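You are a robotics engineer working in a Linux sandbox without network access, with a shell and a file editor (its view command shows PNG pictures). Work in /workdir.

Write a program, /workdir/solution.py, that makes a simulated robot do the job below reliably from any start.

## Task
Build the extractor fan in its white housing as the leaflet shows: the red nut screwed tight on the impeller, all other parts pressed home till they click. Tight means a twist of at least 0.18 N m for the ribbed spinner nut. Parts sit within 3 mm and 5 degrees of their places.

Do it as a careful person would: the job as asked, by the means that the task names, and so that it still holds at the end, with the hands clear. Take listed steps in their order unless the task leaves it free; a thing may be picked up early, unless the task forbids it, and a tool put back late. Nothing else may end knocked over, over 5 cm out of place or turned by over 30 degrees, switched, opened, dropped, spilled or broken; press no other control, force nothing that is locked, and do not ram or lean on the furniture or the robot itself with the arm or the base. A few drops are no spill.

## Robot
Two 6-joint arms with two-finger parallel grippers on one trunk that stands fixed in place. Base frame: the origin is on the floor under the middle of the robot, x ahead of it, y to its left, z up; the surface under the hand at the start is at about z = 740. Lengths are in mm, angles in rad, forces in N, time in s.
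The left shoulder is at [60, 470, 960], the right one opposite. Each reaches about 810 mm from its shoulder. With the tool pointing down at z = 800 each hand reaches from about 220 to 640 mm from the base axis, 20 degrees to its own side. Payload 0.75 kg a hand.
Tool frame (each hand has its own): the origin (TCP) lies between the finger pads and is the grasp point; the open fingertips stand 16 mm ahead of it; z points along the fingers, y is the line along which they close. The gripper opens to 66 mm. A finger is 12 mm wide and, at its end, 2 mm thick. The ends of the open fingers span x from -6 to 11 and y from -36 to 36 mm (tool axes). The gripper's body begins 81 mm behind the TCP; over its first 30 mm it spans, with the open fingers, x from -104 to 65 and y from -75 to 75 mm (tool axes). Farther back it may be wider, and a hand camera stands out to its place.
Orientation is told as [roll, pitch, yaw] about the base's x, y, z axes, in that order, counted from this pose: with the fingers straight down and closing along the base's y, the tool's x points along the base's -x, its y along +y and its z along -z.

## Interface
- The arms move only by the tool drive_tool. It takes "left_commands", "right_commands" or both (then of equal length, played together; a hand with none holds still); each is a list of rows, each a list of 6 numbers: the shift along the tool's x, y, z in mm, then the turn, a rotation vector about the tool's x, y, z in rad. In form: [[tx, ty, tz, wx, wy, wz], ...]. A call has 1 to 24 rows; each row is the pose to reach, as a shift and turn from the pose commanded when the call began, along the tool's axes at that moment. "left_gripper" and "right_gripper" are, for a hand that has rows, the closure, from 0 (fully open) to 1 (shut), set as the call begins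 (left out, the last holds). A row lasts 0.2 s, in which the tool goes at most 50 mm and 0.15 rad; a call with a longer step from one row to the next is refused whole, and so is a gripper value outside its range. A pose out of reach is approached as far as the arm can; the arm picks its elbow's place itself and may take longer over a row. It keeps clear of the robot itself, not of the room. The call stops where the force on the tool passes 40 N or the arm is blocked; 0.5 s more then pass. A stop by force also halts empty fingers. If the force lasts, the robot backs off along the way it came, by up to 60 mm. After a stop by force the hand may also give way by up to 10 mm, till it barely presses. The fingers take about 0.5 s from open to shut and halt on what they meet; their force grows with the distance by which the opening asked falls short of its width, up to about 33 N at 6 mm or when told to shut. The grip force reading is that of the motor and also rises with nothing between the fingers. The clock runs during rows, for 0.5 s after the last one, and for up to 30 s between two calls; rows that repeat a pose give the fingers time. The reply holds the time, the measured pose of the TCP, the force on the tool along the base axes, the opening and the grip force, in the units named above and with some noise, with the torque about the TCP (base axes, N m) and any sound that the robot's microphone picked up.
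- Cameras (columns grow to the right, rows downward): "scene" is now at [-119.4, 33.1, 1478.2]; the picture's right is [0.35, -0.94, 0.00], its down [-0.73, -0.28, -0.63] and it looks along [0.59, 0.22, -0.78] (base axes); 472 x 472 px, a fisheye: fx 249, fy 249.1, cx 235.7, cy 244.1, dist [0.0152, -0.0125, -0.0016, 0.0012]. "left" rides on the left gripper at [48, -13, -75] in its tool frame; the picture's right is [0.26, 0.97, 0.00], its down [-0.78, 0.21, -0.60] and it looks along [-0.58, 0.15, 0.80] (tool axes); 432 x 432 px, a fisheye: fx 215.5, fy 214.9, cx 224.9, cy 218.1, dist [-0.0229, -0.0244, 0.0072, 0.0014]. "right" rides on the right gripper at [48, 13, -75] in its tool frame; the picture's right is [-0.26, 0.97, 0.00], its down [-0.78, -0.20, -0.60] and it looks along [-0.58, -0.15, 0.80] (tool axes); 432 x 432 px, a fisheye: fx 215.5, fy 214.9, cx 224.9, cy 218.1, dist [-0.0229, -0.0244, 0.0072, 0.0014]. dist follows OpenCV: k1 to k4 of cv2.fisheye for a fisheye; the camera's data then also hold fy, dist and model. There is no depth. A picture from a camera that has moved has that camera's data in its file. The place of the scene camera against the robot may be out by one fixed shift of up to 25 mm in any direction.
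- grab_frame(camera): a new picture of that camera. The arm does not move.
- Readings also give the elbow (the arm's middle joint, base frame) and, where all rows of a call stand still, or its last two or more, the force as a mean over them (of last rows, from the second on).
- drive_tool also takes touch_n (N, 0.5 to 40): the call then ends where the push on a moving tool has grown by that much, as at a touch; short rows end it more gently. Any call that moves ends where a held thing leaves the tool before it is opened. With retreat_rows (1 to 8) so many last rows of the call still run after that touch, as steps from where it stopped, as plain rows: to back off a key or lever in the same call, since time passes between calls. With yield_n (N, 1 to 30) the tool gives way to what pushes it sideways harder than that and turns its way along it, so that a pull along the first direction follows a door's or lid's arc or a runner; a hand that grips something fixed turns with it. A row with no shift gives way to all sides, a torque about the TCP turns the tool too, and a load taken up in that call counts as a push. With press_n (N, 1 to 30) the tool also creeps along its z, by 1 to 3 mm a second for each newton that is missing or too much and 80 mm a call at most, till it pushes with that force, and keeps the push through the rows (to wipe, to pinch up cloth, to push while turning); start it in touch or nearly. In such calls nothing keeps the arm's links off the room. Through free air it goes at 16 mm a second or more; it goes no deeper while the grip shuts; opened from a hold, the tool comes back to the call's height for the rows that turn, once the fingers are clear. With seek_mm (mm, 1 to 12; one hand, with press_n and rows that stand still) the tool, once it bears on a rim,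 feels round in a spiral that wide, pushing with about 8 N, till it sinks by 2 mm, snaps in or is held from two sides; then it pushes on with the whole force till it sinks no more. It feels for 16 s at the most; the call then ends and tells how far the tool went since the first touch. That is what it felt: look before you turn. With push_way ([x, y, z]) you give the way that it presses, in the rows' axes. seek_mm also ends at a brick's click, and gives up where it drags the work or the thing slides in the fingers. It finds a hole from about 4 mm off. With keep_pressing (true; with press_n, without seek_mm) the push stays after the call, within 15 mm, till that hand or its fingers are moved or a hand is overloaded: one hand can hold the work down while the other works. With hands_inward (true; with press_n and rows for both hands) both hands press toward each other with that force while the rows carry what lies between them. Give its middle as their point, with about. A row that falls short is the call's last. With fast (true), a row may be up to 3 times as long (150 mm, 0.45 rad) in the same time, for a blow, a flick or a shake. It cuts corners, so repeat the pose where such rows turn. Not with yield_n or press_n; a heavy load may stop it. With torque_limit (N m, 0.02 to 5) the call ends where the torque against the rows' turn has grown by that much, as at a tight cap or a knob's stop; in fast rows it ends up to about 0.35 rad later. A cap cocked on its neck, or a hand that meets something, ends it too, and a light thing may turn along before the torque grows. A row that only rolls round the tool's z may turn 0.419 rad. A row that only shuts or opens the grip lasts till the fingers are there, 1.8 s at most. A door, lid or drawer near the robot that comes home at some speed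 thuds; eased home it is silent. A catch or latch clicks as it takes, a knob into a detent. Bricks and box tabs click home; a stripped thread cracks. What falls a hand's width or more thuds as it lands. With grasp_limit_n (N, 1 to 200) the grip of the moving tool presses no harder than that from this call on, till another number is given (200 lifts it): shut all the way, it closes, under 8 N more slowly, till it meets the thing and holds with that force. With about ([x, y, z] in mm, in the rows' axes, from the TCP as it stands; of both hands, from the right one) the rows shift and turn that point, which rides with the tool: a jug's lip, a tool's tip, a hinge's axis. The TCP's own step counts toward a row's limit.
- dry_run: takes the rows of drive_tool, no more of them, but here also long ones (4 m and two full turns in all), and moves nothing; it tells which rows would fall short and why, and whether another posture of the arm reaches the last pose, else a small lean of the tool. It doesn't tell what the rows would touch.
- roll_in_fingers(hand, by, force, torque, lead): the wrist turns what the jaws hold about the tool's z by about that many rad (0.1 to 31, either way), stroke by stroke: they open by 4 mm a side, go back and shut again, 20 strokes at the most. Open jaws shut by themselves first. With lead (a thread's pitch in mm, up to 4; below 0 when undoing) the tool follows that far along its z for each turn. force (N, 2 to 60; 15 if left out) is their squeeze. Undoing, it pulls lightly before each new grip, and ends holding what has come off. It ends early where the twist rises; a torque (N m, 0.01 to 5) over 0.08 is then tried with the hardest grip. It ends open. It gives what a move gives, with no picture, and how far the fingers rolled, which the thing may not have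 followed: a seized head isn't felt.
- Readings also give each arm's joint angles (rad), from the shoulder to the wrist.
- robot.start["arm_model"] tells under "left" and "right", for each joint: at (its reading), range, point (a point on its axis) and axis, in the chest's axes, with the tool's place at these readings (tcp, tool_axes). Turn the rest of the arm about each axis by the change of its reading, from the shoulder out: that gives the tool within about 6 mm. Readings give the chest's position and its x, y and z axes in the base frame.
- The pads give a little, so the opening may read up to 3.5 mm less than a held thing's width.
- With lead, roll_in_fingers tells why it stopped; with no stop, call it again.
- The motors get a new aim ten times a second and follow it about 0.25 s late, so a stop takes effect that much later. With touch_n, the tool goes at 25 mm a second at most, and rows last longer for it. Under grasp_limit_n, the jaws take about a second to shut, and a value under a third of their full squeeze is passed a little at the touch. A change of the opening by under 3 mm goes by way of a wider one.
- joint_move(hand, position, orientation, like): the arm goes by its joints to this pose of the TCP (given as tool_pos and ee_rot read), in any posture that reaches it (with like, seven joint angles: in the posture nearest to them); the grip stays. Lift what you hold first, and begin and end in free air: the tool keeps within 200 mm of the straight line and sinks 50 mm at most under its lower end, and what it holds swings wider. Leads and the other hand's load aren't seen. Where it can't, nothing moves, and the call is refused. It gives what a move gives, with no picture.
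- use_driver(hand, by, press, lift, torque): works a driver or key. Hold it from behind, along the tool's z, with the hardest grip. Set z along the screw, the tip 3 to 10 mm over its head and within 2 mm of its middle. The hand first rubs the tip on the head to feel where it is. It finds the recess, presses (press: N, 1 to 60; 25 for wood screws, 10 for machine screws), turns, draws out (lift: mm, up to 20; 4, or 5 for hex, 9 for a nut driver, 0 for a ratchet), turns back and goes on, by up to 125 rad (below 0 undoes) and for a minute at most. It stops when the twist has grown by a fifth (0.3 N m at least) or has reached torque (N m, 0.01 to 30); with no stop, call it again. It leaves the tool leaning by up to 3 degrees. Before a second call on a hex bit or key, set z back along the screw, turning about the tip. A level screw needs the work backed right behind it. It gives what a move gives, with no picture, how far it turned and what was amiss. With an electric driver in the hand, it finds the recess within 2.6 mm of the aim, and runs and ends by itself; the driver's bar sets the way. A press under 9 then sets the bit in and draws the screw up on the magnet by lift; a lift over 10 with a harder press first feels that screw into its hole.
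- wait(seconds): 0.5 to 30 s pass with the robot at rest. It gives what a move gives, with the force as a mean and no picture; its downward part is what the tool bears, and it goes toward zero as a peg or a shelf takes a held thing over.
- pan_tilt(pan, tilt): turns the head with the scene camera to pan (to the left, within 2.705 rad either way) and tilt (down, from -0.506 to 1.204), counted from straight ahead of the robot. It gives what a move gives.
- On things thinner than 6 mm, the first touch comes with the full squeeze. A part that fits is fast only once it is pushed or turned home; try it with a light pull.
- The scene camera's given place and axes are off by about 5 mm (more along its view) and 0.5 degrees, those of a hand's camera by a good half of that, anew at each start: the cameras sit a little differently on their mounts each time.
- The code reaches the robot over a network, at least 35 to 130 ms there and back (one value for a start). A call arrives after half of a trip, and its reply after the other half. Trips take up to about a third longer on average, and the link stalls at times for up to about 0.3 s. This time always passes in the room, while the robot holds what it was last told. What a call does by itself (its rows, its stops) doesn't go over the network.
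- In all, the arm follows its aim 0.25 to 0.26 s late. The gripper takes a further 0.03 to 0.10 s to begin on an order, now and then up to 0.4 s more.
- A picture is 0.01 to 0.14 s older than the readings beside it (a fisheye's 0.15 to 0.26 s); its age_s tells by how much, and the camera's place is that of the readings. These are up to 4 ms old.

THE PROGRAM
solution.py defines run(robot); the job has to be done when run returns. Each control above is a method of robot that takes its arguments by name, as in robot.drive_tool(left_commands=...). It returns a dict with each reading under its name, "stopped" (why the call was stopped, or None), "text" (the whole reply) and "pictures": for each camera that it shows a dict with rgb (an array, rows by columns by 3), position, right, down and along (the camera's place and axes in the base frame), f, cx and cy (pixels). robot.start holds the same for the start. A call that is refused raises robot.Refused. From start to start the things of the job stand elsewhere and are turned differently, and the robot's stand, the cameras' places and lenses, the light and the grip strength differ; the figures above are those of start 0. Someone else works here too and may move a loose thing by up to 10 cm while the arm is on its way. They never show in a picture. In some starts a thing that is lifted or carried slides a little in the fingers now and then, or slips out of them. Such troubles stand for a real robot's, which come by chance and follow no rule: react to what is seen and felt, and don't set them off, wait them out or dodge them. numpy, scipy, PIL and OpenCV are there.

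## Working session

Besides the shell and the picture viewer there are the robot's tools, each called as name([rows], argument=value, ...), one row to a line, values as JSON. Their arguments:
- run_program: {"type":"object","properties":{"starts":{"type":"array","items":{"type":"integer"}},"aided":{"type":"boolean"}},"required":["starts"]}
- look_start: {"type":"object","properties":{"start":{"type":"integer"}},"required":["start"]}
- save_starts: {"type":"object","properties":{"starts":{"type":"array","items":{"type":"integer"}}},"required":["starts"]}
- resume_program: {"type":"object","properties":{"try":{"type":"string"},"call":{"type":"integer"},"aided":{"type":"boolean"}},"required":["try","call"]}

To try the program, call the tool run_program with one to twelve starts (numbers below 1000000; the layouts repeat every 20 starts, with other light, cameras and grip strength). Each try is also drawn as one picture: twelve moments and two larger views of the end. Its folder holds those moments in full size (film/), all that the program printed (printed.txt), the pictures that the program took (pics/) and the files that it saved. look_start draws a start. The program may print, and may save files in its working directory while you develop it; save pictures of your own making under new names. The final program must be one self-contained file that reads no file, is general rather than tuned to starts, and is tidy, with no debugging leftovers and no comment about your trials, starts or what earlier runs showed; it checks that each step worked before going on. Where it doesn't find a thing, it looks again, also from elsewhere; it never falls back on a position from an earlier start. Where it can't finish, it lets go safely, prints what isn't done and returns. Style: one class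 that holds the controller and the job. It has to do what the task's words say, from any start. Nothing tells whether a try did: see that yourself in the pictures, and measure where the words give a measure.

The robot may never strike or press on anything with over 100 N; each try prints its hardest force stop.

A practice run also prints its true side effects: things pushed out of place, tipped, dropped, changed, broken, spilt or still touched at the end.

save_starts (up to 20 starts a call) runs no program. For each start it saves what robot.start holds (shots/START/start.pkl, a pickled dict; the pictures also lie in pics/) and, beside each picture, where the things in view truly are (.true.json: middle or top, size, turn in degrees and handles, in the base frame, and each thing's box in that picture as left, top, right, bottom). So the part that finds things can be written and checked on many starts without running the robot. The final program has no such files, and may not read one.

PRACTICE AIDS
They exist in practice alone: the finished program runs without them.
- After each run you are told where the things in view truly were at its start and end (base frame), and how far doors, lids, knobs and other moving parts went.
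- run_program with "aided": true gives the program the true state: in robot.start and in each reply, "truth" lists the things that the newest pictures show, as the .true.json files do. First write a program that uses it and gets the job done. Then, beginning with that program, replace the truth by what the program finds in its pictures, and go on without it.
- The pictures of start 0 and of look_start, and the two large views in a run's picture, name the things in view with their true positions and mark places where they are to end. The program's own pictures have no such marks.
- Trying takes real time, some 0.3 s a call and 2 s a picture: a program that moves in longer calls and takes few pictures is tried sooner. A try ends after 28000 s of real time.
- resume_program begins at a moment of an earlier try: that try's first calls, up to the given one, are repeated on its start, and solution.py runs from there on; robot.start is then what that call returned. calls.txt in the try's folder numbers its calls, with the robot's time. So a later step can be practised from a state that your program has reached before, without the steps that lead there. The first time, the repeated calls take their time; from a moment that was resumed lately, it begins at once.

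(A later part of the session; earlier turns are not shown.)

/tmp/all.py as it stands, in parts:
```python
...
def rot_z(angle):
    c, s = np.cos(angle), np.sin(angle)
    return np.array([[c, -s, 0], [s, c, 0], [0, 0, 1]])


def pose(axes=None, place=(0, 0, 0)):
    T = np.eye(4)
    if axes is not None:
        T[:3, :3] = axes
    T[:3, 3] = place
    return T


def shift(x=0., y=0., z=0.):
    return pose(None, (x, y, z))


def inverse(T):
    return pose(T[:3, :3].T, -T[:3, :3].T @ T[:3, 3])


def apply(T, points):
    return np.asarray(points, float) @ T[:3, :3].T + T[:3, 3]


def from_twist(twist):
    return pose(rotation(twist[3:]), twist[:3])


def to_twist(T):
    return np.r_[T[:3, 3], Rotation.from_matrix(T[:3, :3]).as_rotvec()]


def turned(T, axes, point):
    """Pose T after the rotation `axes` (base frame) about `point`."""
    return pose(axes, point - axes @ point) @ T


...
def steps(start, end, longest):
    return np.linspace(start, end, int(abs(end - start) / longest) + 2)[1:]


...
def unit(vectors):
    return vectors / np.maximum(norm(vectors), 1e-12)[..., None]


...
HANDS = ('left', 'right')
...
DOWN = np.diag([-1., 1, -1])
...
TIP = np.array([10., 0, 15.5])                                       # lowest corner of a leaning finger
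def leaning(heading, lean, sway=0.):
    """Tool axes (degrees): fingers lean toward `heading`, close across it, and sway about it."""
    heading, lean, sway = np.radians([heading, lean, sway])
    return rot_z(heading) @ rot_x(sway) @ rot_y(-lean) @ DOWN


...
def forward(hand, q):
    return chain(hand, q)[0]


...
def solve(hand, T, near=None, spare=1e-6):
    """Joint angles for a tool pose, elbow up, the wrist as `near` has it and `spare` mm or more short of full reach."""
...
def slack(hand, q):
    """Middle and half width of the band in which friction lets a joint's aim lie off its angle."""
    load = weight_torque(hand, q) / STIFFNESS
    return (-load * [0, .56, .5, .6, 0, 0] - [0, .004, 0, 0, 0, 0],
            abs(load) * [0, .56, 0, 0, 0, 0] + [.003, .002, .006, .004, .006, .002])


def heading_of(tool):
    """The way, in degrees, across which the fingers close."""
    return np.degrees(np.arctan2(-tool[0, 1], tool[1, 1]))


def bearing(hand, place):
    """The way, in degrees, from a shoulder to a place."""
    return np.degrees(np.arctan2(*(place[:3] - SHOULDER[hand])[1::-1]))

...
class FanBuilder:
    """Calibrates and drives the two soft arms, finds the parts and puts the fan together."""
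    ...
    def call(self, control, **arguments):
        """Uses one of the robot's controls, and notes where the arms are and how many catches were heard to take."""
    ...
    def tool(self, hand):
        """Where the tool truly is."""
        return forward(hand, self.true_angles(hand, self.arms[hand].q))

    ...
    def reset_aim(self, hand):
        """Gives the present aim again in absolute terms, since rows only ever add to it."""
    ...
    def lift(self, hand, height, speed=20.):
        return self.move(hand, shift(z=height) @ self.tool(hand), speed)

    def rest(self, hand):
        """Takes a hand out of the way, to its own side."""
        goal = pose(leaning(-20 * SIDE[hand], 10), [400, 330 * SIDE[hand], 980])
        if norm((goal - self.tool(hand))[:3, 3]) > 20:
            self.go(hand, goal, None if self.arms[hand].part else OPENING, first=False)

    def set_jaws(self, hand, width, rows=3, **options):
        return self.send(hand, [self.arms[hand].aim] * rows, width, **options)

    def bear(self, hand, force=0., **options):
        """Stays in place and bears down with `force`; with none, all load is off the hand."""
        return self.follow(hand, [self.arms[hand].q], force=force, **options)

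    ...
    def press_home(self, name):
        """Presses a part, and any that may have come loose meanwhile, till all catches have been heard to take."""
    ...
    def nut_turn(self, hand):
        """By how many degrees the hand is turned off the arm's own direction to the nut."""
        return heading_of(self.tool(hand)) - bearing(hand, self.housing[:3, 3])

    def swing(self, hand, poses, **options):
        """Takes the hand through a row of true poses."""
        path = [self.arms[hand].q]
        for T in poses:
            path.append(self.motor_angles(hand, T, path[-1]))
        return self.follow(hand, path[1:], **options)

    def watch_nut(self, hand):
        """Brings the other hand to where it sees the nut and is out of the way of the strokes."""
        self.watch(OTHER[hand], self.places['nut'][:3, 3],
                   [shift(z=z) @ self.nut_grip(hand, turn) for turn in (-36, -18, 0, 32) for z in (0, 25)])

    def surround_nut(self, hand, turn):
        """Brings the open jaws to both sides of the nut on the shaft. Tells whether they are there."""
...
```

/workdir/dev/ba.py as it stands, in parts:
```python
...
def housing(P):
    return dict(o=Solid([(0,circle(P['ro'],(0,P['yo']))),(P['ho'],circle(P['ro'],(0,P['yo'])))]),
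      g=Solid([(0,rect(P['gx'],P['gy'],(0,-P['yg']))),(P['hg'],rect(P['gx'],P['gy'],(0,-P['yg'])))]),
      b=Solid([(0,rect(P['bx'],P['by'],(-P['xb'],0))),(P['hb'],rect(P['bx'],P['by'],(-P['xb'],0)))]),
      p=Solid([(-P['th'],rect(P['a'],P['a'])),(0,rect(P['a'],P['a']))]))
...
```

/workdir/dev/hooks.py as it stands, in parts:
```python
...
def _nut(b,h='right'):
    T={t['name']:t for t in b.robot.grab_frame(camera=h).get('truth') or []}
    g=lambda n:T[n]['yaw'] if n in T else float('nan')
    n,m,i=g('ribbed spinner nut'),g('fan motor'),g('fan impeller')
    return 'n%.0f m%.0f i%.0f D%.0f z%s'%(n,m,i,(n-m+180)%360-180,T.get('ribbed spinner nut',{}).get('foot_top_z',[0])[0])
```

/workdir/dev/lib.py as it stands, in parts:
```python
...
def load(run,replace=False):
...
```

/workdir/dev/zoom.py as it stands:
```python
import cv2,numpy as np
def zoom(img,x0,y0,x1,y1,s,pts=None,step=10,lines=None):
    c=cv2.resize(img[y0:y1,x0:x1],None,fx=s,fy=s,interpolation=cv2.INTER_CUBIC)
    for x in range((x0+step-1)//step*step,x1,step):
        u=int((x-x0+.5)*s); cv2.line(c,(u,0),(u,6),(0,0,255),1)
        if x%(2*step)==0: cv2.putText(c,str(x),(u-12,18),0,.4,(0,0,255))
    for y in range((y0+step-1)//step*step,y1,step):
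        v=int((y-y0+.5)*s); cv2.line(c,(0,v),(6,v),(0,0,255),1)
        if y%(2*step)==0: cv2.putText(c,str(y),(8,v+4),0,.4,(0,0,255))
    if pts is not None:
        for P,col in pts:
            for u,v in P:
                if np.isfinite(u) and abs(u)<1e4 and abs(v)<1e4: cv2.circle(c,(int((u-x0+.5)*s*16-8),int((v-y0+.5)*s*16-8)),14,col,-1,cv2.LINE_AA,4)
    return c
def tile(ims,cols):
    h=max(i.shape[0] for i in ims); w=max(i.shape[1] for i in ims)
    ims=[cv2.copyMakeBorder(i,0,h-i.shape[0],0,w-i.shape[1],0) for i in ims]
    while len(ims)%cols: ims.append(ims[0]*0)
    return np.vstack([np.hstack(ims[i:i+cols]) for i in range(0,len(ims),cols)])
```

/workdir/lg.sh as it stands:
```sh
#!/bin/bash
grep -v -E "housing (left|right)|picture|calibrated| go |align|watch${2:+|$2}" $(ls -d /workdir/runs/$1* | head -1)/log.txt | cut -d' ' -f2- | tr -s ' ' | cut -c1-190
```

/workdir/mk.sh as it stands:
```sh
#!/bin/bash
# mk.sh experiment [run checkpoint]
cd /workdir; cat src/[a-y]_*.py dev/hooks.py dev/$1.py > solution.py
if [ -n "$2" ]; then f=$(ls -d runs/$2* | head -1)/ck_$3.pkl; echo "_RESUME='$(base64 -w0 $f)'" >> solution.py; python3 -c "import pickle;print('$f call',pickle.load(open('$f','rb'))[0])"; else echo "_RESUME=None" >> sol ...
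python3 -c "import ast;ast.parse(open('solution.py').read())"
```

```bash
cd /workdir && for s in 1 5; do grep -B3 "stroke False False" runs/044_start$s/log.txt | grep -E "gripped|settled" | tr -s ' ' | cut -c1-80 | paste - - | head -12; done; cd dev; cat > t40.py <<'EOF'
from lib import *
P,d=load('044_start1/../044_start1'[:10]); 
d=pickle.load(open('/workdir/runs/044_start1/dump.pkl','rb')); R=d['replies']
for c in list(range(222,228))+list(range(253,258)):
    k,kw,r=R[c-1]; rows=kw.get('right_commands')
    print(c,k,len(rows or []),np.array(rows[-1]) if rows else '',{a:b for a,b in kw.items() if 'comm' not in a},np.array(r['right_tool_pos']),np.array(r['right_force']),r['right_grip_width'],r['right_finger_force'])
EOF
python3 t40.py
```

```text
298.3 c225 settled right 0 [ 0.91 0.27 0.23 0.02 -0.32 0.06]	299.5 c226 gripped 24.70 [1.51 3.94 7.02]
318.9 c236 settled right 0 [-0.63 -0.53 0.22 -0.1 0.1 -0.21]	321.1 c237 gripped 20.70 [2.34 7.51 8.98]
353.6 c255 settled right 0 [ 1.13 -0.06 0.74 -0.14 -0.1 -0.14]	354.7 c256 gripped 25.20 [ 0.71 2.09 -2.93]
512.4 c340 settled right 0 [-1.17 -0.41 0.45 -0.11 0.01 -0.04]	513.4 c341 gripped 23.90 [2.24 6.1 6.54]
606.8 c387 settled right 0 [-0.17 0.35 0.98 0.15 0.19 0.38]	608.0 c388 gripped 25.20 [ 0.97 2.67 -3.1 ]
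664.9 c418 settled right 0 [-0.22 1.08 -0.29 0.2 0.03 0.07]	666.0 c419 gripped 25.20 [ 0.14 0.97 -3.28]
722.1 c462 settled right 0 [ 0.94 0.39 -0.38 0.01 0.19 0.21]	723.5 c463 gripped 25.20 [ 0.28 1.71 -1.27]
768.5 c496 settled right 0 [ 1. 1.43 -0.87 0.15 -0.16 0. ]	769.9 c497 gripped 25.00 [-0.07 0.69 -1.64]
773.7 c502 settled right 0 [ 0.82 0.95 0.55 0.18 0.01 -0.11]	774.9 c503 gripped 25.40 [ 0.28 0.33 -4.68]
1063.8 c742 settled right 0 [ 0.5 0.71 1.64 0.21 -0.06 0.26]	1065.0 c743 gripped 25.40 [ 0.03 0.77 -4.69]
329.8 c237 settled right 0 [-0.39 0.73 1.8 0.04 0.21 -0.25]	331.3 c238 gripped 25.20 [ 0.23 2.43 -2.38]
334.4 c241 settled right 1 [ 0.39 -0.59 -0.98 -0.22 0.37 -0.29]	335.5 c242 gripped 25.10 [ 0.37 3.41 -1.3 ]
346.0 c248 settled right 0 [-0.28 0.34 -0.17 -0.01 0.04 0.01]	347.1 c249 gripped 25.10 [ 0. 1.9 -2.29]
349.9 c252 settled right 1 [ 0.71 1. -0.07 -0.23 0.12 -0.32]	351.0 c253 gripped 25.20 [-0.85 -0.07 -4.47]
404.8 c290 settled right 2 [ 0.32 0.91 1.07 0.18 0.09 -0.16]	406.2 c291 gripped 25.10 [-0.37 0.55 -3.54]
409.1 c294 settled right 1 [-1.29 0.41 -0.91 0.04 0.24 0.5 ]	410.4 c295 gripped 24.80 [ 0.15 2.65 -1.57]
455.5 c317 settled right 0 [-0.57 0.27 -0.94 -0.11 0.1 -0.07]	456.5 c318 gripped 25.10 [1.14 4.68 5.98]
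709.2 c452 settled right 0 [-0.26 0.18 -0.28 0.2 0.17 -0.03]	710.4 c453 gripped 25.30 [ 0.05 1.61 -3.47]
736.0 c473 settled right 0 [-0.13 -0.26 -0.58 0.1 0.05 0.09]	737.0 c474 gripped 24.60 [1.47 5.49 5.72]
740.8 c479 settled right 0 [-0.14 0.38 -1.1 0.03 0.22 -0.04]	741.8 c480 gripped 24.60 [2.1 4.92 8.83]
758.8 c495 settled right 0 [-0.02 -0.9 -0.88 -0.01 0.08 0.03]	760.0 c496 gripped 25.10 [ 0.71 3.1 -2.18]
791.7 c521 settled right 0 [ 1.34 -0.38 -0.78 -0.21 -0.16 -0.28]	793.2 c522 gripped 25.10 [-0.17 0.9 -2.36]Traceback (most recent call last):
  File "/workdir/dev/t40.py", line 6, in <module>
    print(c,k,len(rows or []),np.array(rows[-1]) if rows else '',{a:b for a,b in kw.items() if 'comm' not in a},np.array(r['right_tool_pos']),np.array(r['right_force']),r['right_grip_width'],r['right_finger_force'])
                                                                                                                         ~^^^^^^^^^^^^^^^^^^
KeyError: 'right_tool_pos'
```

```bash
cd /workdir && cat > dev/e17.py <<'EOF'
def _grip(self, hand, turn):
    axis = apply(self.places['nut'], [0, 0, 2])
    axes = leaning(bearing(hand, axis) + turn, 48)
    return pose(axes, axis + 4 * unit(axes[:, 2] * [1, 1, 0]) - axes @ TIP)
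FanBuilder.nut_grip=_grip
def _tw(b):
    r=b.reply; A=Rotation.from_euler('xyz',r['right_ee_rot']).as_matrix()@DOWN
    return 'tw%.2f Mz%.2f F%s ff%.1f'%(np.array(r['right_moment'])@A[:,2]/-A[2,2], r['right_moment'][2], np.array(r['right_force']).round(), r['right_finger_force'])
def st(b,h,mode,cuts=(-38,),firm=0,step=5.5,force=2.,each=False,**opt):
    arm=b.arms[h]; b.press_home('nut'); b.surround_nut(h,38); z0=apply(b.tool(h),TIP)[2]
    if mode: b.bear(h,1.,width=0,grasp_limit_n=7.5)
    else: b.set_jaws(h,0,2,grasp_limit_n=7.5)
    if firm: b.set_jaws(h,0,2,grasp_limit_n=firm)
    start,axis=b.tool(h),b.housing[:3,3]; t0=b.nut_turn(h); at=0; o=['mode%d f%d t%.0f dz%.1f w%.1f'%(mode,firm,t0,apply(start,TIP)[2]-z0,arm.width)]
    if abs(apply(start,TIP)[2]-b.places['nut'][2,3]-2)<4:
      for c in cuts:
        ok=b.swing(h,[turned(start,rot_z(np.radians(a)),axis) for a in steps(at,c-t0,step)],force=force,**opt); at=c-t0
        o.append('t%.0f w%.1f z%.1f'%(b.nut_turn(h),arm.width,apply(b.tool(h),TIP)[2]-b.places['nut'][2,3]))
        if each: b.note('  part',o.pop(),_tw(b),b.catches,_nut(b))
        if not ok: break
      o.append(_tw(b))
    b.set_jaws(h,35,1)
    if arm.unsure: b.reset_aim(h)
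    n=_nut(b); b.note('stroke',' | '.join(o),b.catches,n)
    z=n.split('z')[1]
    if z!='0': b.places['nut']=b.housing@shift(0,0,float(z)-805)
    return float(n.split('D')[1].split()[0]),float(z)
def experiment(b):
    h='right'; b.places['nut']=b.housing@shift(0,0,16.5); b.lift(h,4); b.watch_nut(h); b.rest('left')
    last=None; same=0
    for k in range(60):
        D,z=st(b,h,k%2,(-38,) if b.places['nut'][2,3]>815.5 else (-15,-38))
        same=same+1 if last is not None and abs(D-last)<6 else 0; last=D
        if z<815 and same>=2: break
    b.note('checkpoint','stall')
    st(b,h,0,firm=15); st(b,h,0,firm=15)
    st(b,h,0,firm=200,force=4.); st(b,h,0,firm=200,force=4.)
    st(b,h,0,cuts=range(32,-39,-6),firm=200,force=4.,each=True)
    st(b,h,0,firm=200,force=4.,step=7.8); st(b,h,0,firm=200,force=4.,step=7.8)
    st(b,h,0,firm=200,force=8.); st(b,h,0,firm=200,force=8.)
    b.note('checkpoint','tight')
EOF
./mk.sh e17 037_start14 nutin
```

```text
runs/037_start14/ck_nutin.pkl call 217
```

resume_program(try="037_start14", call=217, aided=true)

```text
start 14: the program ran to its end; ended at 759 s after 282 calls; force stops 1, the hardest at 40 N; side effects: none; picture: runs/045_start14/film.png
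truly, at the start (base frame, mm): fan impeller middle [662.0, 171.0, 753.0], turned -69.0 degrees; fan motor middle [475.0, 190.0, 776.0], turned -115.0 degrees; ribbed spinner nut middle [461.0, -402.0, 748.0], turned -112.0 degrees; capacitor middle [539.0, -419.0, 752.0], turned -112.0 degrees; timer module middle [744.0, -390.0, 752.0], turned -56.0 degrees; switch module middle [655.0, -404.0, 752.0], turned -104.0 degrees; fan cover middle [513.0, -213.0, 761.0], turned -109.0 degrees; grille slat middle [547.0, 389.0, 760.0], turned -87.0 degrees; grille slat middle [575.0, 390.0, 760.0], turned -87.0 degrees; grille slat middle [603.0, 392.0, 760.0], turned -87.0 degrees; grille slat middle [631.0, 393.0, 760.0], turned -87.0 degrees; grille slat middle [659.0, 394.0, 760.0], turned -87.0 degrees
truly, at the end (base frame, mm): fan impeller middle [579.0, -1.0, 801.0], turned 78.0 degrees; fan motor middle [580.0, 0.0, 786.0], turned 35.0 degrees; ribbed spinner nut middle [580.0, 0.0, 822.0], turned 3.0 degrees; timer module middle [744.0, -390.0, 752.0], turned -56.0 degrees; fan cover middle [513.0, -213.0, 761.0], turned -109.0 degrees; grille slat middle [547.0, 389.0, 760.0], turned -87.0 degrees; grille slat middle [575.0, 390.0, 760.0], turned -87.0 degrees; grille slat middle [603.0, 392.0, 760.0], turned -87.0 degrees; grille slat middle [631.0, 393.0, 760.0], turned -87.0 degrees; grille slat middle [659.0, 394.0, 760.0], turned -87.0 degrees; leaflet middle [849.0, 119.0, 873.0], turned -93.0 degrees; slat stand middle [603.0, 392.0, 748.0], turned -87.0 degrees
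```

```bash
cd /workdir; ./lg.sh 045 "settled|truth|lower" | cut -c1-170 | head -100
```

```text
c226 stroke mode0 f0 t38 dz0.8 w24.9 | t-38 w24.9 z-0.0 | tw-0.07 Mz0.24 F[-13. -17. 4.] ff8.4 1 n-174 m-102 i-85 D-72 z821.0
c231 stroke mode1 f0 t38 dz-0.1 w24.1 | t-38 w23.2 z0.8 | tw0.05 Mz0.19 F[-12. -17. 4.] ff6.7 1 n118 m-102 i-84 D-140 z821.0
c236 stroke mode0 f0 t38 dz-1.0 w24.6 | t-38 w24.6 z0.4 | tw0.03 Mz0.18 F[-14. -18. 5.] ff8.9 1 n41 m-102 i-91 D143 z821.0
c241 stroke mode1 f0 t38 dz-0.1 w25.2 | t-38 w23.5 z-0.2 | tw-0.03 Mz0.22 F[-12. -17. 4.] ff5.1 1 n-19 m-102 i-92 D83 z821.0
c246 stroke mode0 f0 t38 dz-0.0 w24.4 | t-38 w23.8 z0.4 | tw0.01 Mz0.24 F[-14. -18. 4.] ff7.1 1 n-99 m-102 i-90 D3 z820.0
c251 stroke mode1 f0 t38 dz0.6 w25.2 | t-38 w23.2 z0.9 | tw0.14 Mz0.21 F[-10. -16. 4.] ff9.1 1 n-154 m-102 i-89 D-52 z820.0
c256 stroke mode0 f0 t38 dz0.7 w24.4 | t-38 w23.5 z1.0 | tw0.08 Mz0.23 F[-10. -15. 3.] ff5.7 1 n120 m-102 i-92 D-138 z820.0
c261 stroke mode1 f0 t38 dz-1.2 w25.2 | t-38 w25.2 z-0.6 | tw0.09 Mz0.18 F[-12. -16. 4.] ff5.0 1 n44 m-102 i-93 D146 z820.0
c266 stroke mode0 f0 t38 dz0.4 w24.9 | t-38 w23.5 z-1.0 | tw0.03 Mz0.19 F[-11. -15. 3.] ff6.1 1 n-17 m-102 i-91 D85 z819.0
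c271 stroke mode1 f0 t38 dz-0.9 w24.9 | t-38 w25.2 z0.4 | tw-0.01 Mz0.20 F[-15. -18. 5.] ff5.7 1 n-86 m-102 i-90 D16 z819.0
c276 stroke mode0 f0 t38 dz-0.8 w23.8 | t-38 w23.2 z-0.0 | tw0.00 Mz0.21 F[-13. -16. 5.] ff7.0 1 n-154 m-102 i-93 D-52 z819.0
c281 stroke mode1 f0 t38 dz0.1 w24.9 | t-38 w23.8 z2.6 | tw0.05 Mz0.17 F[-14. -20. 5.] ff6.7 1 n124 m-102 i-92 D-134 z819.0
c286 stroke mode0 f0 t38 dz-0.3 w24.9 | t-38 w24.6 z1.1 | tw0.03 Mz0.21 F[-12. -17. 4.] ff5.6 1 n59 m-102 i-91 D161 z818.0
 c289 !! heard: pop
c291 stroke mode1 f0 t38 dz-0.1 w23.5 | t-38 w23.2 z2.0 | tw0.07 Mz0.19 F[-13. -18. 5.] ff8.9 0 n-17 m-106 i-95 D89 z818.0
 c297 !! heard: snap
c316 stroke mode0 f0 t38 dz-3.2 w24.6 | t-38 w24.4 z-2.1 | tw-0.04 Mz0.21 F[-13. -19. 4.] ff5.5 1 n-101 m-106 i-100 D5 z818.0
c321 stroke mode1 f0 t38 dz-0.1 w25.2 | t-38 w24.9 z0.9 | tw0.07 Mz0.20 F[-10. -17. 5.] ff9.0 1 n-175 m-106 i-92 D-69 z818.0
c326 stroke mode0 f0 t38 dz0.9 w23.8 | t-38 w23.5 z1.4 | tw-0.05 Mz0.21 F[-13. -16. 5.] ff6.3 1 n117 m-106 i-90 D-137 z817.0
c331 stroke mode1 f0 t38 dz-0.4 w24.9 | t-38 w25.2 z1.1 | tw0.04 Mz0.19 F[-12. -18. 5.] ff5.3 1 n43 m-106 i-90 D149 z817.0
c336 stroke mode0 f0 t38 dz0.1 w24.9 | t-38 w23.2 z-0.4 | tw0.02 Mz0.19 F[-11. -16. 2.] ff7.2 1 n-19 m-106 i-91 D87 z817.0
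c341 stroke mode1 f0 t38 dz0.1 w24.9 | t-38 w23.8 z1.8 | tw0.08 Mz0.19 F[-11. -16. 4.] ff6.3 1 n-102 m-106 i-91 D4 z817.0
c346 stroke mode0 f0 t38 dz0.5 w24.9 | t-38 w24.9 z0.6 | tw-0.02 Mz0.20 F[-12. -18. 4.] ff6.5 1 n-170 m-106 i-90 D-64 z816.0
c351 stroke mode1 f0 t38 dz-1.4 w23.5 | t-38 w23.2 z1.4 | tw0.08 Mz0.20 F[-12. -17. 4.] ff8.5 1 n116 m-106 i-89 D-138 z816.0
c356 stroke mode0 f0 t38 dz-2.2 w24.6 | t-38 w23.5 z-2.0 | tw0.03 Mz0.21 F[-11. -16. 3.] ff6.3 1 n30 m-106 i-85 D136 z816.0
c361 stroke mode1 f0 t38 dz0.3 w24.9 | t-38 w24.9 z0.9 | tw0.05 Mz0.21 F[-12. -17. 5.] ff7.7 1 n-45 m-106 i-79 D61 z815.0
c367 stroke mode0 f0 t38 dz0.6 w24.6 | t-15 w23.2 z-0.3 | t-38 w23.2 z-0.5 | tw0.01 Mz0.23 F[-10. -16. 2.] ff7.4 1 n-108 m-106 i-67 D-2 z815.0
c373 stroke mode1 f0 t38 dz0.3 w24.9 | t-15 w24.1 z1.4 | t-38 w24.1 z1.7 | tw0.05 Mz0.22 F[ -7. -14. 3.] ff8.5 1 n172 m-106 i-64 D-82 z815.0
c379 stroke mode0 f0 t38 dz0.1 w24.9 | t-15 w23.5 z-0.0 | t-38 w23.5 z-0.1 | tw0.10 Mz0.21 F[ -8. -14. 3.] ff6.7 1 n118 m-106 i-63 D-136 z815.0
c385 stroke mode1 f0 t38 dz0.6 w24.9 | t-15 w24.4 z1.2 | t-38 w24.4 z1.6 | tw0.07 Mz0.19 F[ -9. -15. 3.] ff7.1 1 n35 m-106 i-61 D141 z815.0
c391 stroke mode0 f0 t38 dz0.4 w25.2 | t-15 w24.9 z0.1 | t-38 w24.9 z0.2 | tw0.08 Mz0.16 F[-13. -17. 4.] ff4.9 1 n-34 m-106 i-61 D72 z814.0
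c397 stroke mode1 f0 t38 dz0.4 w23.8 | t-15 w23.2 z0.6 | t-38 w23.2 z0.6 | tw-0.12 Mz0.30 F[-12. -17. 4.] ff9.1 1 n-106 m-106 i-61 D0 z814.0
c403 stroke mode0 f0 t38 dz0.1 w24.9 | t-15 w24.9 z-0.3 | t-38 w24.1 z-0.9 | tw-0.11 Mz0.03 F[-7. -9. 5.] ff5.7 1 n-114 m-108 i-63 D-6 z814.0
c409 stroke mode1 f0 t38 dz0.1 w23.8 | t-15 w24.1 z0.2 | t-38 w24.4 z-0.4 | tw-0.27 Mz0.36 F[-11. -16. 3.] ff8.9 1 n-141 m-132 i-88 D-9 z814.0
c415 stroke mode0 f0 t38 dz1.0 w24.9 | t-15 w25.2 z1.7 | t-38 w23.8 z1.3 | tw-0.08 Mz0.27 F[-12. -17. 3.] ff5.3 1 n-151 m-140 i-96 D-11 z814.0
c416 checkpoint stall
 c420 !! heard: pop
c422 stroke mode0 f15 t38 dz0.0 w24.4 | t-38 w23.8 z3.5 | tw-0.05 Mz0.22 F[-12. -16. 5.] ff15.4 0 n-177 m-165 i-121 D-12 z814.0
 c430 !! heard: snap
c438 stroke mode0 f15 t38 dz-4.0 w23.8 1 n-176 m-165 i-120 D-11 z814.0
c445 stroke mode0 f200 t38 dz-1.1 w23.2 | t-37 w23.8 z-0.4 | tw-0.30 Mz0.32 F[ -6. -11. 6.] ff33.4 1 n133 m157 i-159 D-24 z814.0
 c449 !! heard: pop
c451 stroke mode0 f200 t38 dz0.0 w23.8 | t-38 w24.1 z1.6 | tw-0.07 Mz0.32 F[-11. -15. 6.] ff30.3 0 n92 m116 i160 D-24 z814.0
 c458 !! heard: snap
c466 stroke mode0 f200 t38 dz-4.2 w24.1 1 n92 m116 i159 D-24 z814.0
 c469 !! heard: pop
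 c470 !! heard: snap
c472 stroke mode0 f200 t38 dz1.9 w23.5 | t-37 w22.9 z1.6 | tw-0.14 Mz0.31 F[ -9. -14. 6.] ff30.3 1 n73 m98 i141 D-25 z814.0
 c476 !! stopped in row 12 (right hand): the held thing left the tool; the commanded pose is now the measured one
c479 stroke mode0 f200 t38 dz0.7 w23.8 | t-38 w0.0 z13.5 | tw-0.05 Mz-0.03 F[-2. -3. -1.] ff23.5 1 n33 m58 i102 D-25 z814.0
c491 stroke mode0 f200 t38 dz-0.3 w24.4 | t-38 w22.9 z-0.9 | tw-0.13 Mz0.30 F[ -7. -13. 8.] ff32.9 1 n25 m54 i96 D-29 z814.0
 c495 !! heard: pop | stopped in row 6 (right hand): the force on the tool passed its limit at 40 N (the readings are from after the stop); the commanded pose is now the 
c498 stroke mode0 f200 t38 dz0.1 w23.8 | t17 w23.8 z1.9 | tw-0.08 Mz-0.19 F[-9. -5. -0.] ff32.8 0 n3 m35 i78 D-32 z814.0
c499 checkpoint tight
```

```bash
cd /workdir/dev && cat > t41.py <<'EOF'
from lib import *
for run in ('039_start14','040_start14','045_start14'):
    d=pickle.load(open(f'/workdir/runs/{run}/dump.pkl','rb')); R=d['replies']; last=None; o=[]
    for i,(k,kw,r) in enumerate(R):
        if 'right_ee_rot' not in r: continue
        A=Rotation.from_euler('xyz',r['right_ee_rot']).as_matrix()@DOWN; t=heading_of(pose(A))-42
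        if last is not None and t<-22 and t-last<-10:
            o.append('%d t%.0f w%.0f M%s tw%.2f'%(i+218,t,r['right_grip_width'],np.array(r['right_moment']),np.array(r['right_moment'])@A[:,2]/-A[2,2]))
        last=t
    print(run); print('\n'.join(o[:8]+['...']+o[-12:] if len(o)>20 else o))
EOF
python3 t41.py; grep -E "drag|stroke True" ../runs/040_start14/log.txt | tr -s ' ' | cut -c1-80 | tail -22
```

```text
039_start14
221 t-32 w34 M[0.17 0.   0.16] tw0.01
225 t-33 w34 M[ 0.19 -0.09  0.15] tw0.02
231 t-32 w34 M[0.07 0.01 0.01] tw0.06
234 t-33 w34 M[ 0.21 -0.01  0.12] tw0.09
040_start14
223 t-33 w24 M[ 0.95 -0.09  1.25] tw-0.30
232 t-34 w24 M[ 1.16 -0.09  1.26] tw-0.16
248 t-34 w24 M[ 0.25 -0.02  0.15] tw0.09
257 t-34 w25 M[0.11 0.02 0.09] tw0.02
266 t-34 w24 M[ 0.18 -0.15  0.2 ] tw-0.05
275 t-34 w24 M[ 0.2  -0.05  0.14] tw0.05
284 t-34 w23 M[ 0.2  -0.05  0.14] tw0.05
293 t-34 w24 M[ 0.23 -0.02  0.16] tw0.06
...
669 t-33 w24 M[ 0.21 -0.07  0.21] tw-0.01
676 t-33 w24 M[ 0.13 -0.02  0.16] tw-0.03
683 t-34 w24 M[0.04 0.08 0.07] tw-0.01
690 t-33 w24 M[ 0.12 -0.13  0.15] tw-0.05
697 t-33 w24 M[ 0.14 -0.06  0.24] tw-0.11
704 t-33 w25 M[ 0.23 -0.04  0.23] tw-0.00
715 t-33 w23 M[ 0.2  -0.28  0.32] tw-0.17
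724 t-33 w24 M[ 0.12 -0.13  0.18] tw-0.08
733 t-32 w23 M[-0.02  0.15 -0.08] tw0.09
743 t-33 w23 M[ 0.17 -0.03  0.3 ] tw-0.13
752 t-33 w24 M[ 0.15 -0.01  0.23] tw-0.08
771 t-30 w23 M[-0.04  0.09 -0.16] tw0.14
045_start14
224 t-40 w25 M[ 0.16 -0.09  0.24] tw-0.07
229 t-40 w23 M[ 0.22 -0.04  0.19] tw0.05
234 t-40 w25 M[ 0.19 -0.04  0.18] tw0.03
239 t-40 w24 M[ 0.18 -0.06  0.22] tw-0.03
244 t-40 w24 M[ 0.22 -0.05  0.24] tw0.01
249 t-40 w23 M[ 0.32 -0.12  0.21] tw0.14
254 t-40 w24 M[ 0.28 -0.09  0.23] tw0.08
259 t-41 w25 M[ 0.24 -0.06  0.18] tw0.09
...
383 t-40 w24 M[ 0.24 -0.09  0.19] tw0.07
389 t-41 w25 M[ 0.21 -0.04  0.16] tw0.08
395 t-40 w23 M[0.16 0.   0.3 ] tw-0.12
401 t-41 w24 M[-0.07 -0.02  0.03] tw-0.11
407 t-40 w24 M[ 0.09 -0.16  0.36] tw-0.27
413 t-40 w24 M[ 0.17 -0.09  0.27] tw-0.08
420 t-41 w24 M[ 0.15 -0.08  0.22] tw-0.05
443 t-40 w24 M[ 0.02 -0.08  0.32] tw-0.30
449 t-40 w24 M[ 0.23 -0.16  0.32] tw-0.07
470 t-40 w23 M[0.15 0.04 0.31] tw-0.14
476 t-40 w0 M[-0.07 -0.02 -0.03] tw-0.05
489 t-40 w23 M[ 0.16 -0.17  0.3 ] tw-0.13
963.5 c659 drag False 17.96 n-57 m27 i148 D-84 z815.0
973.6 c666 drag False 17.56 n-101 m27 i148 D-128 z815.0
983.7 c673 drag False 21.12 n-145 m27 i151 D-172 z815.0
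993.7 c680 drag False 1.61 n170 m27 i81 D143 z815.0
1003.9 c687 drag False 0.35 n125 m27 i80 D98 z814.0
1013.9 c694 drag False 0.14 n80 m27 i80 D53 z814.0
1023.8 c701 drag False 8.90 n38 m26 i37 D12 z814.0
1033.6 c708 drag False -0.14 n12 m18 i28 D-6 z814.0
1043.1 c715 stroke True 22.90 [1.68 0.34 3.81] 1
1045.1 c719 drag True 65.59 n-10 m4 i13 D-14 z814.0
1053.7 c724 stroke True 24.10 [0.43 0.23 1.99] 1
1055.7 c728 drag True 53.63 n-23 m-9 i1 D-14 z814.0
1064.9 c733 stroke True 23.20 [3.03 1.01 2.75] 1
1067.6 c738 drag True 35.92 n-49 m-25 i-17 D-24 z814.0
1075.8 c743 stroke True 23.20 [2.83 0.72 1.88] 1
1077.8 c747 drag True 33.65 n-52 m-28 i-20 D-24 z814.0
1085.2 c752 stroke True 23.80 [1.83 0.31 1.57] 1
1087.5 c756 drag True 19.40 n-67 m-43 i-34 D-24 z814.0
1094.9 c761 stroke True 23.20 [4.63 2.4 1.65] 1
1097.6 c766 drag True 5.02 n-80 m-55 i-47 D-25 z814.0
1104.4 c771 stroke True 23.20 [2.91 0.91 1.91] 1
1107.2 c776 drag True -8.59 n-94 m-70 i-61 D-24 z814.0
```

```bash
cd /workdir && python3 - <<'EOF'
s=open('dev/e17.py').read(); s=s[:s.index('def experiment')]
s+='''
def wind(b,h,grip,angles,force):
    arm=b.arms[h]; b.press_home('nut'); b.surround_nut(h,38)
    if grip: b.set_jaws(h,0,2,grasp_limit_n=7.5); b.set_jaws(h,0,2,grasp_limit_n=grip)
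    start,axis=b.tool(h),b.housing[:3,3]; t0=b.nut_turn(h)
    for c in angles:
        ok=b.swing(h,[turned(start,rot_z(np.radians(c-t0)),axis)],force=force,rest=2)
        b.note('wind',grip,c,arm.width,_tw(b),b.catches,_nut(b) if grip else '')
        if not ok or b.catches<1: break
    b.set_jaws(h,35,1)
def experiment(b):
    h='right'; b.places['nut']=b.housing@shift(0,0,9.2); b.catches=1
    for x in HANDS: b.arms[x].aim=b.arms[x].q+slack(x,b.arms[x].q)[0]
    b.reset_aim(h)
    A=range(33,-39,-5)
    wind(b,h,0,A,None); wind(b,h,200,A,3.); wind(b,h,200,A,3.); wind(b,h,200,A,3.)
    b.note('checkpoint','wound')
    for k in range(2): st(b,h,0,cuts=(0,),firm=200,force=3.,step=7.8)
    for k in range(3):
        b.press_home('nut'); b.surround_nut(h,20); b.set_jaws(h,0,2,grasp_limit_n=7.5); b.set_jaws(h,0,2,grasp_limit_n=200); b.bear(h,3.)
        T=forward(h,b.arms[h].aim); ax=apply(T@inverse(b.tool(h)),b.places['nut'][:3,3])
        rows=[to_twist(inverse(T)@turned(T,rot_z(np.radians(a)),ax)).tolist() for a in (-16,-32,-32)]
        b.call('drive_tool',right_commands=rows,fast=True); b.arms[h].aim=solve(h,T@from_twist(np.array(rows[-1])),b.arms[h].aim)
        b.note('fast',b.arms[h].width,_tw(b),b.catches,_nut(b)); b.set_jaws(h,35,1); b.reset_aim(h)
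'''
open('dev/e20.py','w').write(s)
EOF
./mk.sh e20 045_start14 stall
```

```text
runs/045_start14/ck_stall.pkl call 416
```

resume_program(try="045_start14", call=391, aided=true)

```text
start 14: the program ran to its end; ended at 806 s after 208 calls; force stops 0; side effects: none; picture: runs/046_start14/film.png
truly, at the start (base frame, mm): fan impeller middle [662.0, 171.0, 753.0], turned -69.0 degrees; fan motor middle [475.0, 190.0, 776.0], turned -115.0 degrees; ribbed spinner nut middle [461.0, -402.0, 748.0], turned -112.0 degrees; capacitor middle [539.0, -419.0, 752.0], turned -112.0 degrees; timer module middle [744.0, -390.0, 752.0], turned -56.0 degrees; switch module middle [655.0, -404.0, 752.0], turned -104.0 degrees; fan cover middle [513.0, -213.0, 761.0], turned -109.0 degrees; grille slat middle [547.0, 389.0, 760.0], turned -87.0 degrees; grille slat middle [575.0, 390.0, 760.0], turned -87.0 degrees; grille slat middle [603.0, 392.0, 760.0], turned -87.0 degrees; grille slat middle [631.0, 393.0, 760.0], turned -87.0 degrees; grille slat middle [659.0, 394.0, 760.0], turned -87.0 degrees
truly, at the end (base frame, mm): fan impeller middle [581.0, 0.0, 802.0], turned -151.0 degrees; fan motor middle [580.0, 0.0, 787.0], turned 168.0 degrees; ribbed spinner nut middle [580.0, 0.0, 823.0], turned 143.0 degrees; timer module middle [744.0, -390.0, 752.0], turned -56.0 degrees; fan cover middle [513.0, -213.0, 761.0], turned -109.0 degrees; grille slat middle [547.0, 389.0, 760.0], turned -87.0 degrees; grille slat middle [575.0, 390.0, 760.0], turned -87.0 degrees; grille slat middle [603.0, 392.0, 760.0], turned -87.0 degrees; grille slat middle [631.0, 393.0, 760.0], turned -87.0 degrees; grille slat middle [659.0, 394.0,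 760.0], turned -87.0 degrees; leaflet middle [849.0, 119.0, 873.0], turned -93.0 degrees; slat stand middle [603.0, 392.0, 748.0], turned -87.0 degrees
```

```bash
cd /workdir; ./lg.sh 046 "settled|truth|lower" | sed 's/ ff[0-9.]*//' | cut -c1-140 | head -90
```

```text
c419 wind 0 33 34.80 tw-0.01 Mz0.19 F[20. 13. -6.] 1 
c420 wind 0 28 34.80 tw0.05 Mz0.19 F[20. 12. -6.] 1 
c421 wind 0 23 34.80 tw0.05 Mz0.18 F[18. 12. -6.] 1 
c422 wind 0 18 34.80 tw0.07 Mz0.11 F[18. 11. -6.] 1 
c423 wind 0 13 34.80 tw0.06 Mz0.10 F[16. 11. -6.] 1 
c424 wind 0 8 34.80 tw0.02 Mz0.01 F[11. 8. -6.] 1 
c425 wind 0 3 34.80 tw0.00 Mz0.04 F[17. 12. -6.] 1 
c426 wind 0 -2 34.80 tw0.03 Mz0.03 F[-3. -4. -4.] 1 
c427 wind 0 -7 34.80 tw0.06 Mz-0.04 F[2. 2. 3.] 1 
c428 wind 0 -12 34.80 tw0.06 Mz0.11 F[-12. -14. 3.] 1 
c429 wind 0 -17 34.80 tw0.10 Mz0.11 F[-11. -14. 3.] 1 
c430 wind 0 -22 34.80 tw-0.00 Mz0.09 F[ -9. -12. 3.] 1 
c431 wind 0 -27 34.80 tw0.06 Mz0.15 F[-13. -16. 3.] 1 
c432 wind 0 -32 34.80 tw0.00 Mz0.18 F[-12. -17. 4.] 1 
c433 wind 0 -37 34.80 tw0.03 Mz0.16 F[-14. -19. 3.] 1 
c439 wind 200 33 22.60 tw-0.09 Mz0.24 F[27. 19. -6.] 1 n-38 m-106 i-61 D68 z814.0
c441 wind 200 28 22.60 tw0.04 Mz0.02 F[20. 16. -6.] 1 n-43 m-106 i-61 D63 z814.0
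c443 wind 200 23 22.60 tw-0.12 Mz0.22 F[23. 16. -5.] 1 n-47 m-106 i-61 D59 z814.0
c445 wind 200 18 22.60 tw-0.14 Mz0.19 F[22. 15. -5.] 1 n-52 m-106 i-61 D54 z814.0
c447 wind 200 13 22.60 tw0.06 Mz0.15 F[21. 15. -6.] 1 n-57 m-106 i-61 D49 z814.0
c449 wind 200 8 22.60 tw0.17 Mz0.12 F[19. 14. -4.] 1 n-62 m-106 i-61 D44 z814.0
c451 wind 200 3 22.60 tw0.17 Mz0.02 F[18. 15. -5.] 1 n-68 m-106 i-61 D38 z814.0
c453 wind 200 -2 22.60 tw0.14 Mz0.02 F[-7. -6. 9.] 1 n-72 m-106 i-61 D34 z814.0
c455 wind 200 -7 22.60 tw0.15 Mz0.09 F[-10. -10. 5.] 1 n-78 m-106 i-61 D28 z814.0
c457 wind 200 -12 22.60 tw0.18 Mz0.09 F[-10. -11. 6.] 1 n-83 m-106 i-61 D23 z814.0
c459 wind 200 -17 22.60 tw0.17 Mz0.15 F[-8. -8. 6.] 1 n-88 m-106 i-61 D18 z814.0
c461 wind 200 -22 22.60 tw0.09 Mz0.15 F[ -7. -10. 5.] 1 n-92 m-106 i-61 D14 z814.0
c463 wind 200 -27 22.60 tw0.00 Mz0.22 F[-11. -13. 6.] 1 n-97 m-106 i-61 D9 z814.0
c465 wind 200 -32 22.60 tw-0.01 Mz0.20 F[-10. -13. 6.] 1 n-102 m-106 i-61 D4 z814.0
c467 wind 200 -37 22.60 tw-0.08 Mz0.22 F[ -6. -11. 5.] 1 n-107 m-107 i-62 D0 z814.0
c473 wind 200 33 24.10 tw-0.06 Mz0.23 F[26. 17. -7.] 1 n-112 m-107 i-63 D-5 z814.0
c475 wind 200 28 24.10 tw-0.11 Mz0.25 F[23. 16. -5.] 1 n-117 m-112 i-67 D-5 z814.0
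c477 wind 200 23 24.10 tw-0.03 Mz0.19 F[20. 14. -5.] 1 n-122 m-112 i-68 D-10 z814.0
c479 wind 200 18 24.40 tw-0.17 Mz0.25 F[18. 11. -4.] 1 n-126 m-114 i-69 D-12 z814.0
c481 wind 200 13 24.40 tw-0.06 Mz0.17 F[19. 13. -4.] 1 n-128 m-115 i-71 D-13 z814.0
c483 wind 200 8 24.40 tw-0.10 Mz0.18 F[15. 11. -3.] 1 n-129 m-116 i-72 D-13 z814.0
c485 wind 200 3 24.40 tw0.02 Mz0.11 F[15. 13. -3.] 1 n-131 m-117 i-73 D-14 z814.0
c487 wind 200 -2 24.10 tw0.06 Mz0.01 F[-12. -12. 6.] 1 n-131 m-118 i-74 D-13 z814.0
c489 wind 200 -7 23.50 tw0.09 Mz-0.04 F[-7. -7. 6.] 1 n-131 m-118 i-74 D-13 z814.0
c491 wind 200 -12 22.90 tw-0.08 Mz0.15 F[-10. -12. 6.] 1 n-131 m-118 i-74 D-13 z814.0
c493 wind 200 -17 22.90 tw-0.14 Mz0.24 F[-12. -14. 6.] 1 n-132 m-119 i-75 D-13 z814.0
c495 wind 200 -22 22.90 tw-0.24 Mz0.28 F[ -8. -12. 6.] 1 n-135 m-120 i-77 D-15 z814.0
c497 wind 200 -27 22.90 tw-0.03 Mz0.23 F[-10. -14. 6.] 1 n-138 m-122 i-78 D-16 z814.0
c499 wind 200 -32 23.20 tw-0.11 Mz0.24 F[ -8. -12. 5.] 1 n-140 m-123 i-80 D-17 z814.0
c501 wind 200 -37 23.50 tw-0.13 Mz0.29 F[ -9. -15. 4.] 1 n-143 m-125 i-82 D-18 z814.0
c507 wind 200 33 24.10 tw-0.29 Mz0.28 F[22. 14. -4.] 1 n-144 m-126 i-83 D-18 z814.0
c509 wind 200 28 23.80 tw-0.00 Mz0.18 F[19. 12. -3.] 1 n-144 m-126 i-83 D-18 z814.0
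c511 wind 200 23 23.20 tw-0.06 Mz0.17 F[20. 14. -5.] 1 n-144 m-126 i-83 D-18 z814.0
c513 wind 200 18 22.90 tw-0.10 Mz0.17 F[15. 9. -4.] 1 n-145 m-127 i-84 D-18 z814.0
c515 wind 200 13 22.90 tw-0.06 Mz0.20 F[16. 11. -2.] 1 n-146 m-128 i-85 D-18 z814.0
c517 wind 200 8 22.90 tw-0.04 Mz0.07 F[16. 10. -3.] 1 n-148 m-130 i-87 D-18 z814.0
c519 wind 200 3 22.90 tw-0.03 Mz0.12 F[17. 12. -3.] 1 n-152 m-132 i-89 D-20 z814.0
c521 wind 200 -2 23.20 tw0.00 Mz0.11 F[-4. -4. 9.] 1 n-154 m-133 i-91 D-21 z814.0
c523 wind 200 -7 23.50 tw-0.05 Mz0.17 F[-10. -10. 6.] 1 n-157 m-135 i-93 D-22 z814.0
c525 wind 200 -12 23.50 tw-0.19 Mz0.26 F[-6. -8. 4.] 1 n-159 m-137 i-95 D-22 z814.0
 c526 !! heard: pop
c527 wind 200 -17 23.50 tw0.04 Mz0.19 F[ -9. -12. 6.] 0 n-164 m-142 i-100 D-22 z814.0
c529 checkpoint wound
 c536 !! heard: snap
 c546 !! heard: pop
c548 stroke mode0 f200 t39 dz3.5 w22.9 | t0 w20.9 z9.8 | tw-0.03 Mz0.00 F[10. 8. -3.] 0 n174 m-164 i-122 D-22 z814.0
 c556 !! heard: snap
 c564 !! heard: pop
c566 stroke mode0 f200 t38 dz0.9 w24.1 | t-0 w23.8 z4.0 | tw0.11 Mz0.03 F[16. 13. -0.] 0 n167 m-170 i-129 D-23 z814.0
 c573 !! heard: snap
 c581 !! heard: pop
c582 fast 23.50 tw0.11 Mz0.16 F[-6. -7. 2.] 0 n154 m178 i-140 D-24 z814.0
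 c594 !! heard: snap
 c602 !! heard: pop
c603 fast 23.20 tw0.13 Mz0.08 F[ -9. -11. 1.] 0 n148 m172 i-146 D-24 z815.0
 c613 !! heard: snap
 c621 !! heard: pop
c622 fast 22.90 tw0.10 Mz0.10 F[-6. -8. 2.] 0 n143 m168 i-151 D-25 z814.0
```

```bash
cd /workdir && python3 - <<'EOF'
s=open('dev/e17.py').read(); s=s[:s.index('def experiment')]
s+='''
def tq(b,h,t0,t1,step,force,limit,press=None):
    arm=b.arms[h]; b.press_home('nut')
    for k in range(3):
        b.surround_nut(h,t0); b.set_jaws(h,0,2,grasp_limit_n=7.5)
        if abs(apply(b.tool(h),TIP)[2]-b.places['nut'][2,3]-2)<2.5: break
        b.set_jaws(h,35,1)
    b.set_jaws(h,0,2,grasp_limit_n=200); b.bear(h,force); w=arm.width
    start,axis=b.tool(h),b.housing[:3,3]; opt={}
    if press: opt=dict(press_n=press,push_way=(forward(h,arm.aim)[:3,:3].T@[0,0,-1.]).tolist())
    if limit: opt['torque_limit']=limit
    b.swing(h,[turned(start,rot_z(np.radians(a)),axis) for a in steps(0,t1-t0,step)],force=force,**opt)
    o='t%d..%.0f w%.1f>%.1f z%.1f>%.1f %s %s'%(t0,b.nut_turn(h),w,arm.width,apply(start,TIP)[2]-814,apply(b.tool(h),TIP)[2]-814,b.stop[:30],_tw(b))
    b.bear(h,1.); b.set_jaws(h,35,1); b.reset_aim(h)
    b.note('tq F%s lim%s p%s'%(force,limit,press),o,b.catches,_nut(b))
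def experiment(b):
    h='right'; b.places['nut']=b.housing@shift(0,0,9.2); b.catches=1
    for x in HANDS: b.arms[x].aim=b.arms[x].q+slack(x,b.arms[x].q)[0]
    b.reset_aim(h)
    tq(b,h,30,12,3,4.,.1); tq(b,h,10,-8,3,4.,.1); tq(b,h,-10,-28,3,4.,.1)
    for lim in (.1,.15,.2,.2,.25,.25): tq(b,h,30,-30,3,4.,lim)
    for F,lim in ((9.,.25),(9.,.3),(14.,.3),(14.,.35)): tq(b,h,30,-30,4,F,lim)
    for p in (8,14): tq(b,h,30,-30,4,2.,.4,p)
'''
open('dev/e20.py','w').write(s)
EOF
./mk.sh e20 045_start14 stall
```

```text
runs/045_start14/ck_stall.pkl call 416
```

resume_program(try="045_start14", call=391, aided=true)

```text
start 14: the program ran to its end; ended at 944 s after 259 calls; force stops 2, the hardest at 44 N; side effects: none; picture: runs/047_start14/film.png
truly, at the start (base frame, mm): fan impeller middle [662.0, 171.0, 753.0], turned -69.0 degrees; fan motor middle [475.0, 190.0, 776.0], turned -115.0 degrees; ribbed spinner nut middle [461.0, -402.0, 748.0], turned -112.0 degrees; capacitor middle [539.0, -419.0, 752.0], turned -112.0 degrees; timer module middle [744.0, -390.0, 752.0], turned -56.0 degrees; switch module middle [655.0, -404.0, 752.0], turned -104.0 degrees; fan cover middle [513.0, -213.0, 761.0], turned -109.0 degrees; grille slat middle [547.0, 389.0, 760.0], turned -87.0 degrees; grille slat middle [575.0, 390.0, 760.0], turned -87.0 degrees; grille slat middle [603.0, 392.0, 760.0], turned -87.0 degrees; grille slat middle [631.0, 393.0, 760.0], turned -87.0 degrees; grille slat middle [659.0, 394.0, 760.0], turned -87.0 degrees
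truly, at the end (base frame, mm): fan impeller middle [581.0, 1.0, 801.0], turned -136.0 degrees; fan motor middle [580.0, 0.0, 786.0], turned -173.0 degrees; ribbed spinner nut middle [580.0, 0.0, 822.0], turned 164.0 degrees; timer module middle [744.0, -390.0, 752.0], turned -56.0 degrees; fan cover middle [513.0, -213.0, 761.0], turned -109.0 degrees; grille slat middle [547.0, 389.0, 760.0], turned -87.0 degrees; grille slat middle [575.0, 390.0, 760.0], turned -87.0 degrees; grille slat middle [603.0, 392.0, 760.0], turned -87.0 degrees; grille slat middle [631.0, 393.0, 760.0], turned -87.0 degrees; grille slat middle [659.0, 394.0, 760.0], turned -87.0 degrees; leaflet middle [849.0, 119.0, 873.0], turned -93.0 degrees; slat stand middle [603.0, 392.0, 748.0], turned -87.0 degrees
```

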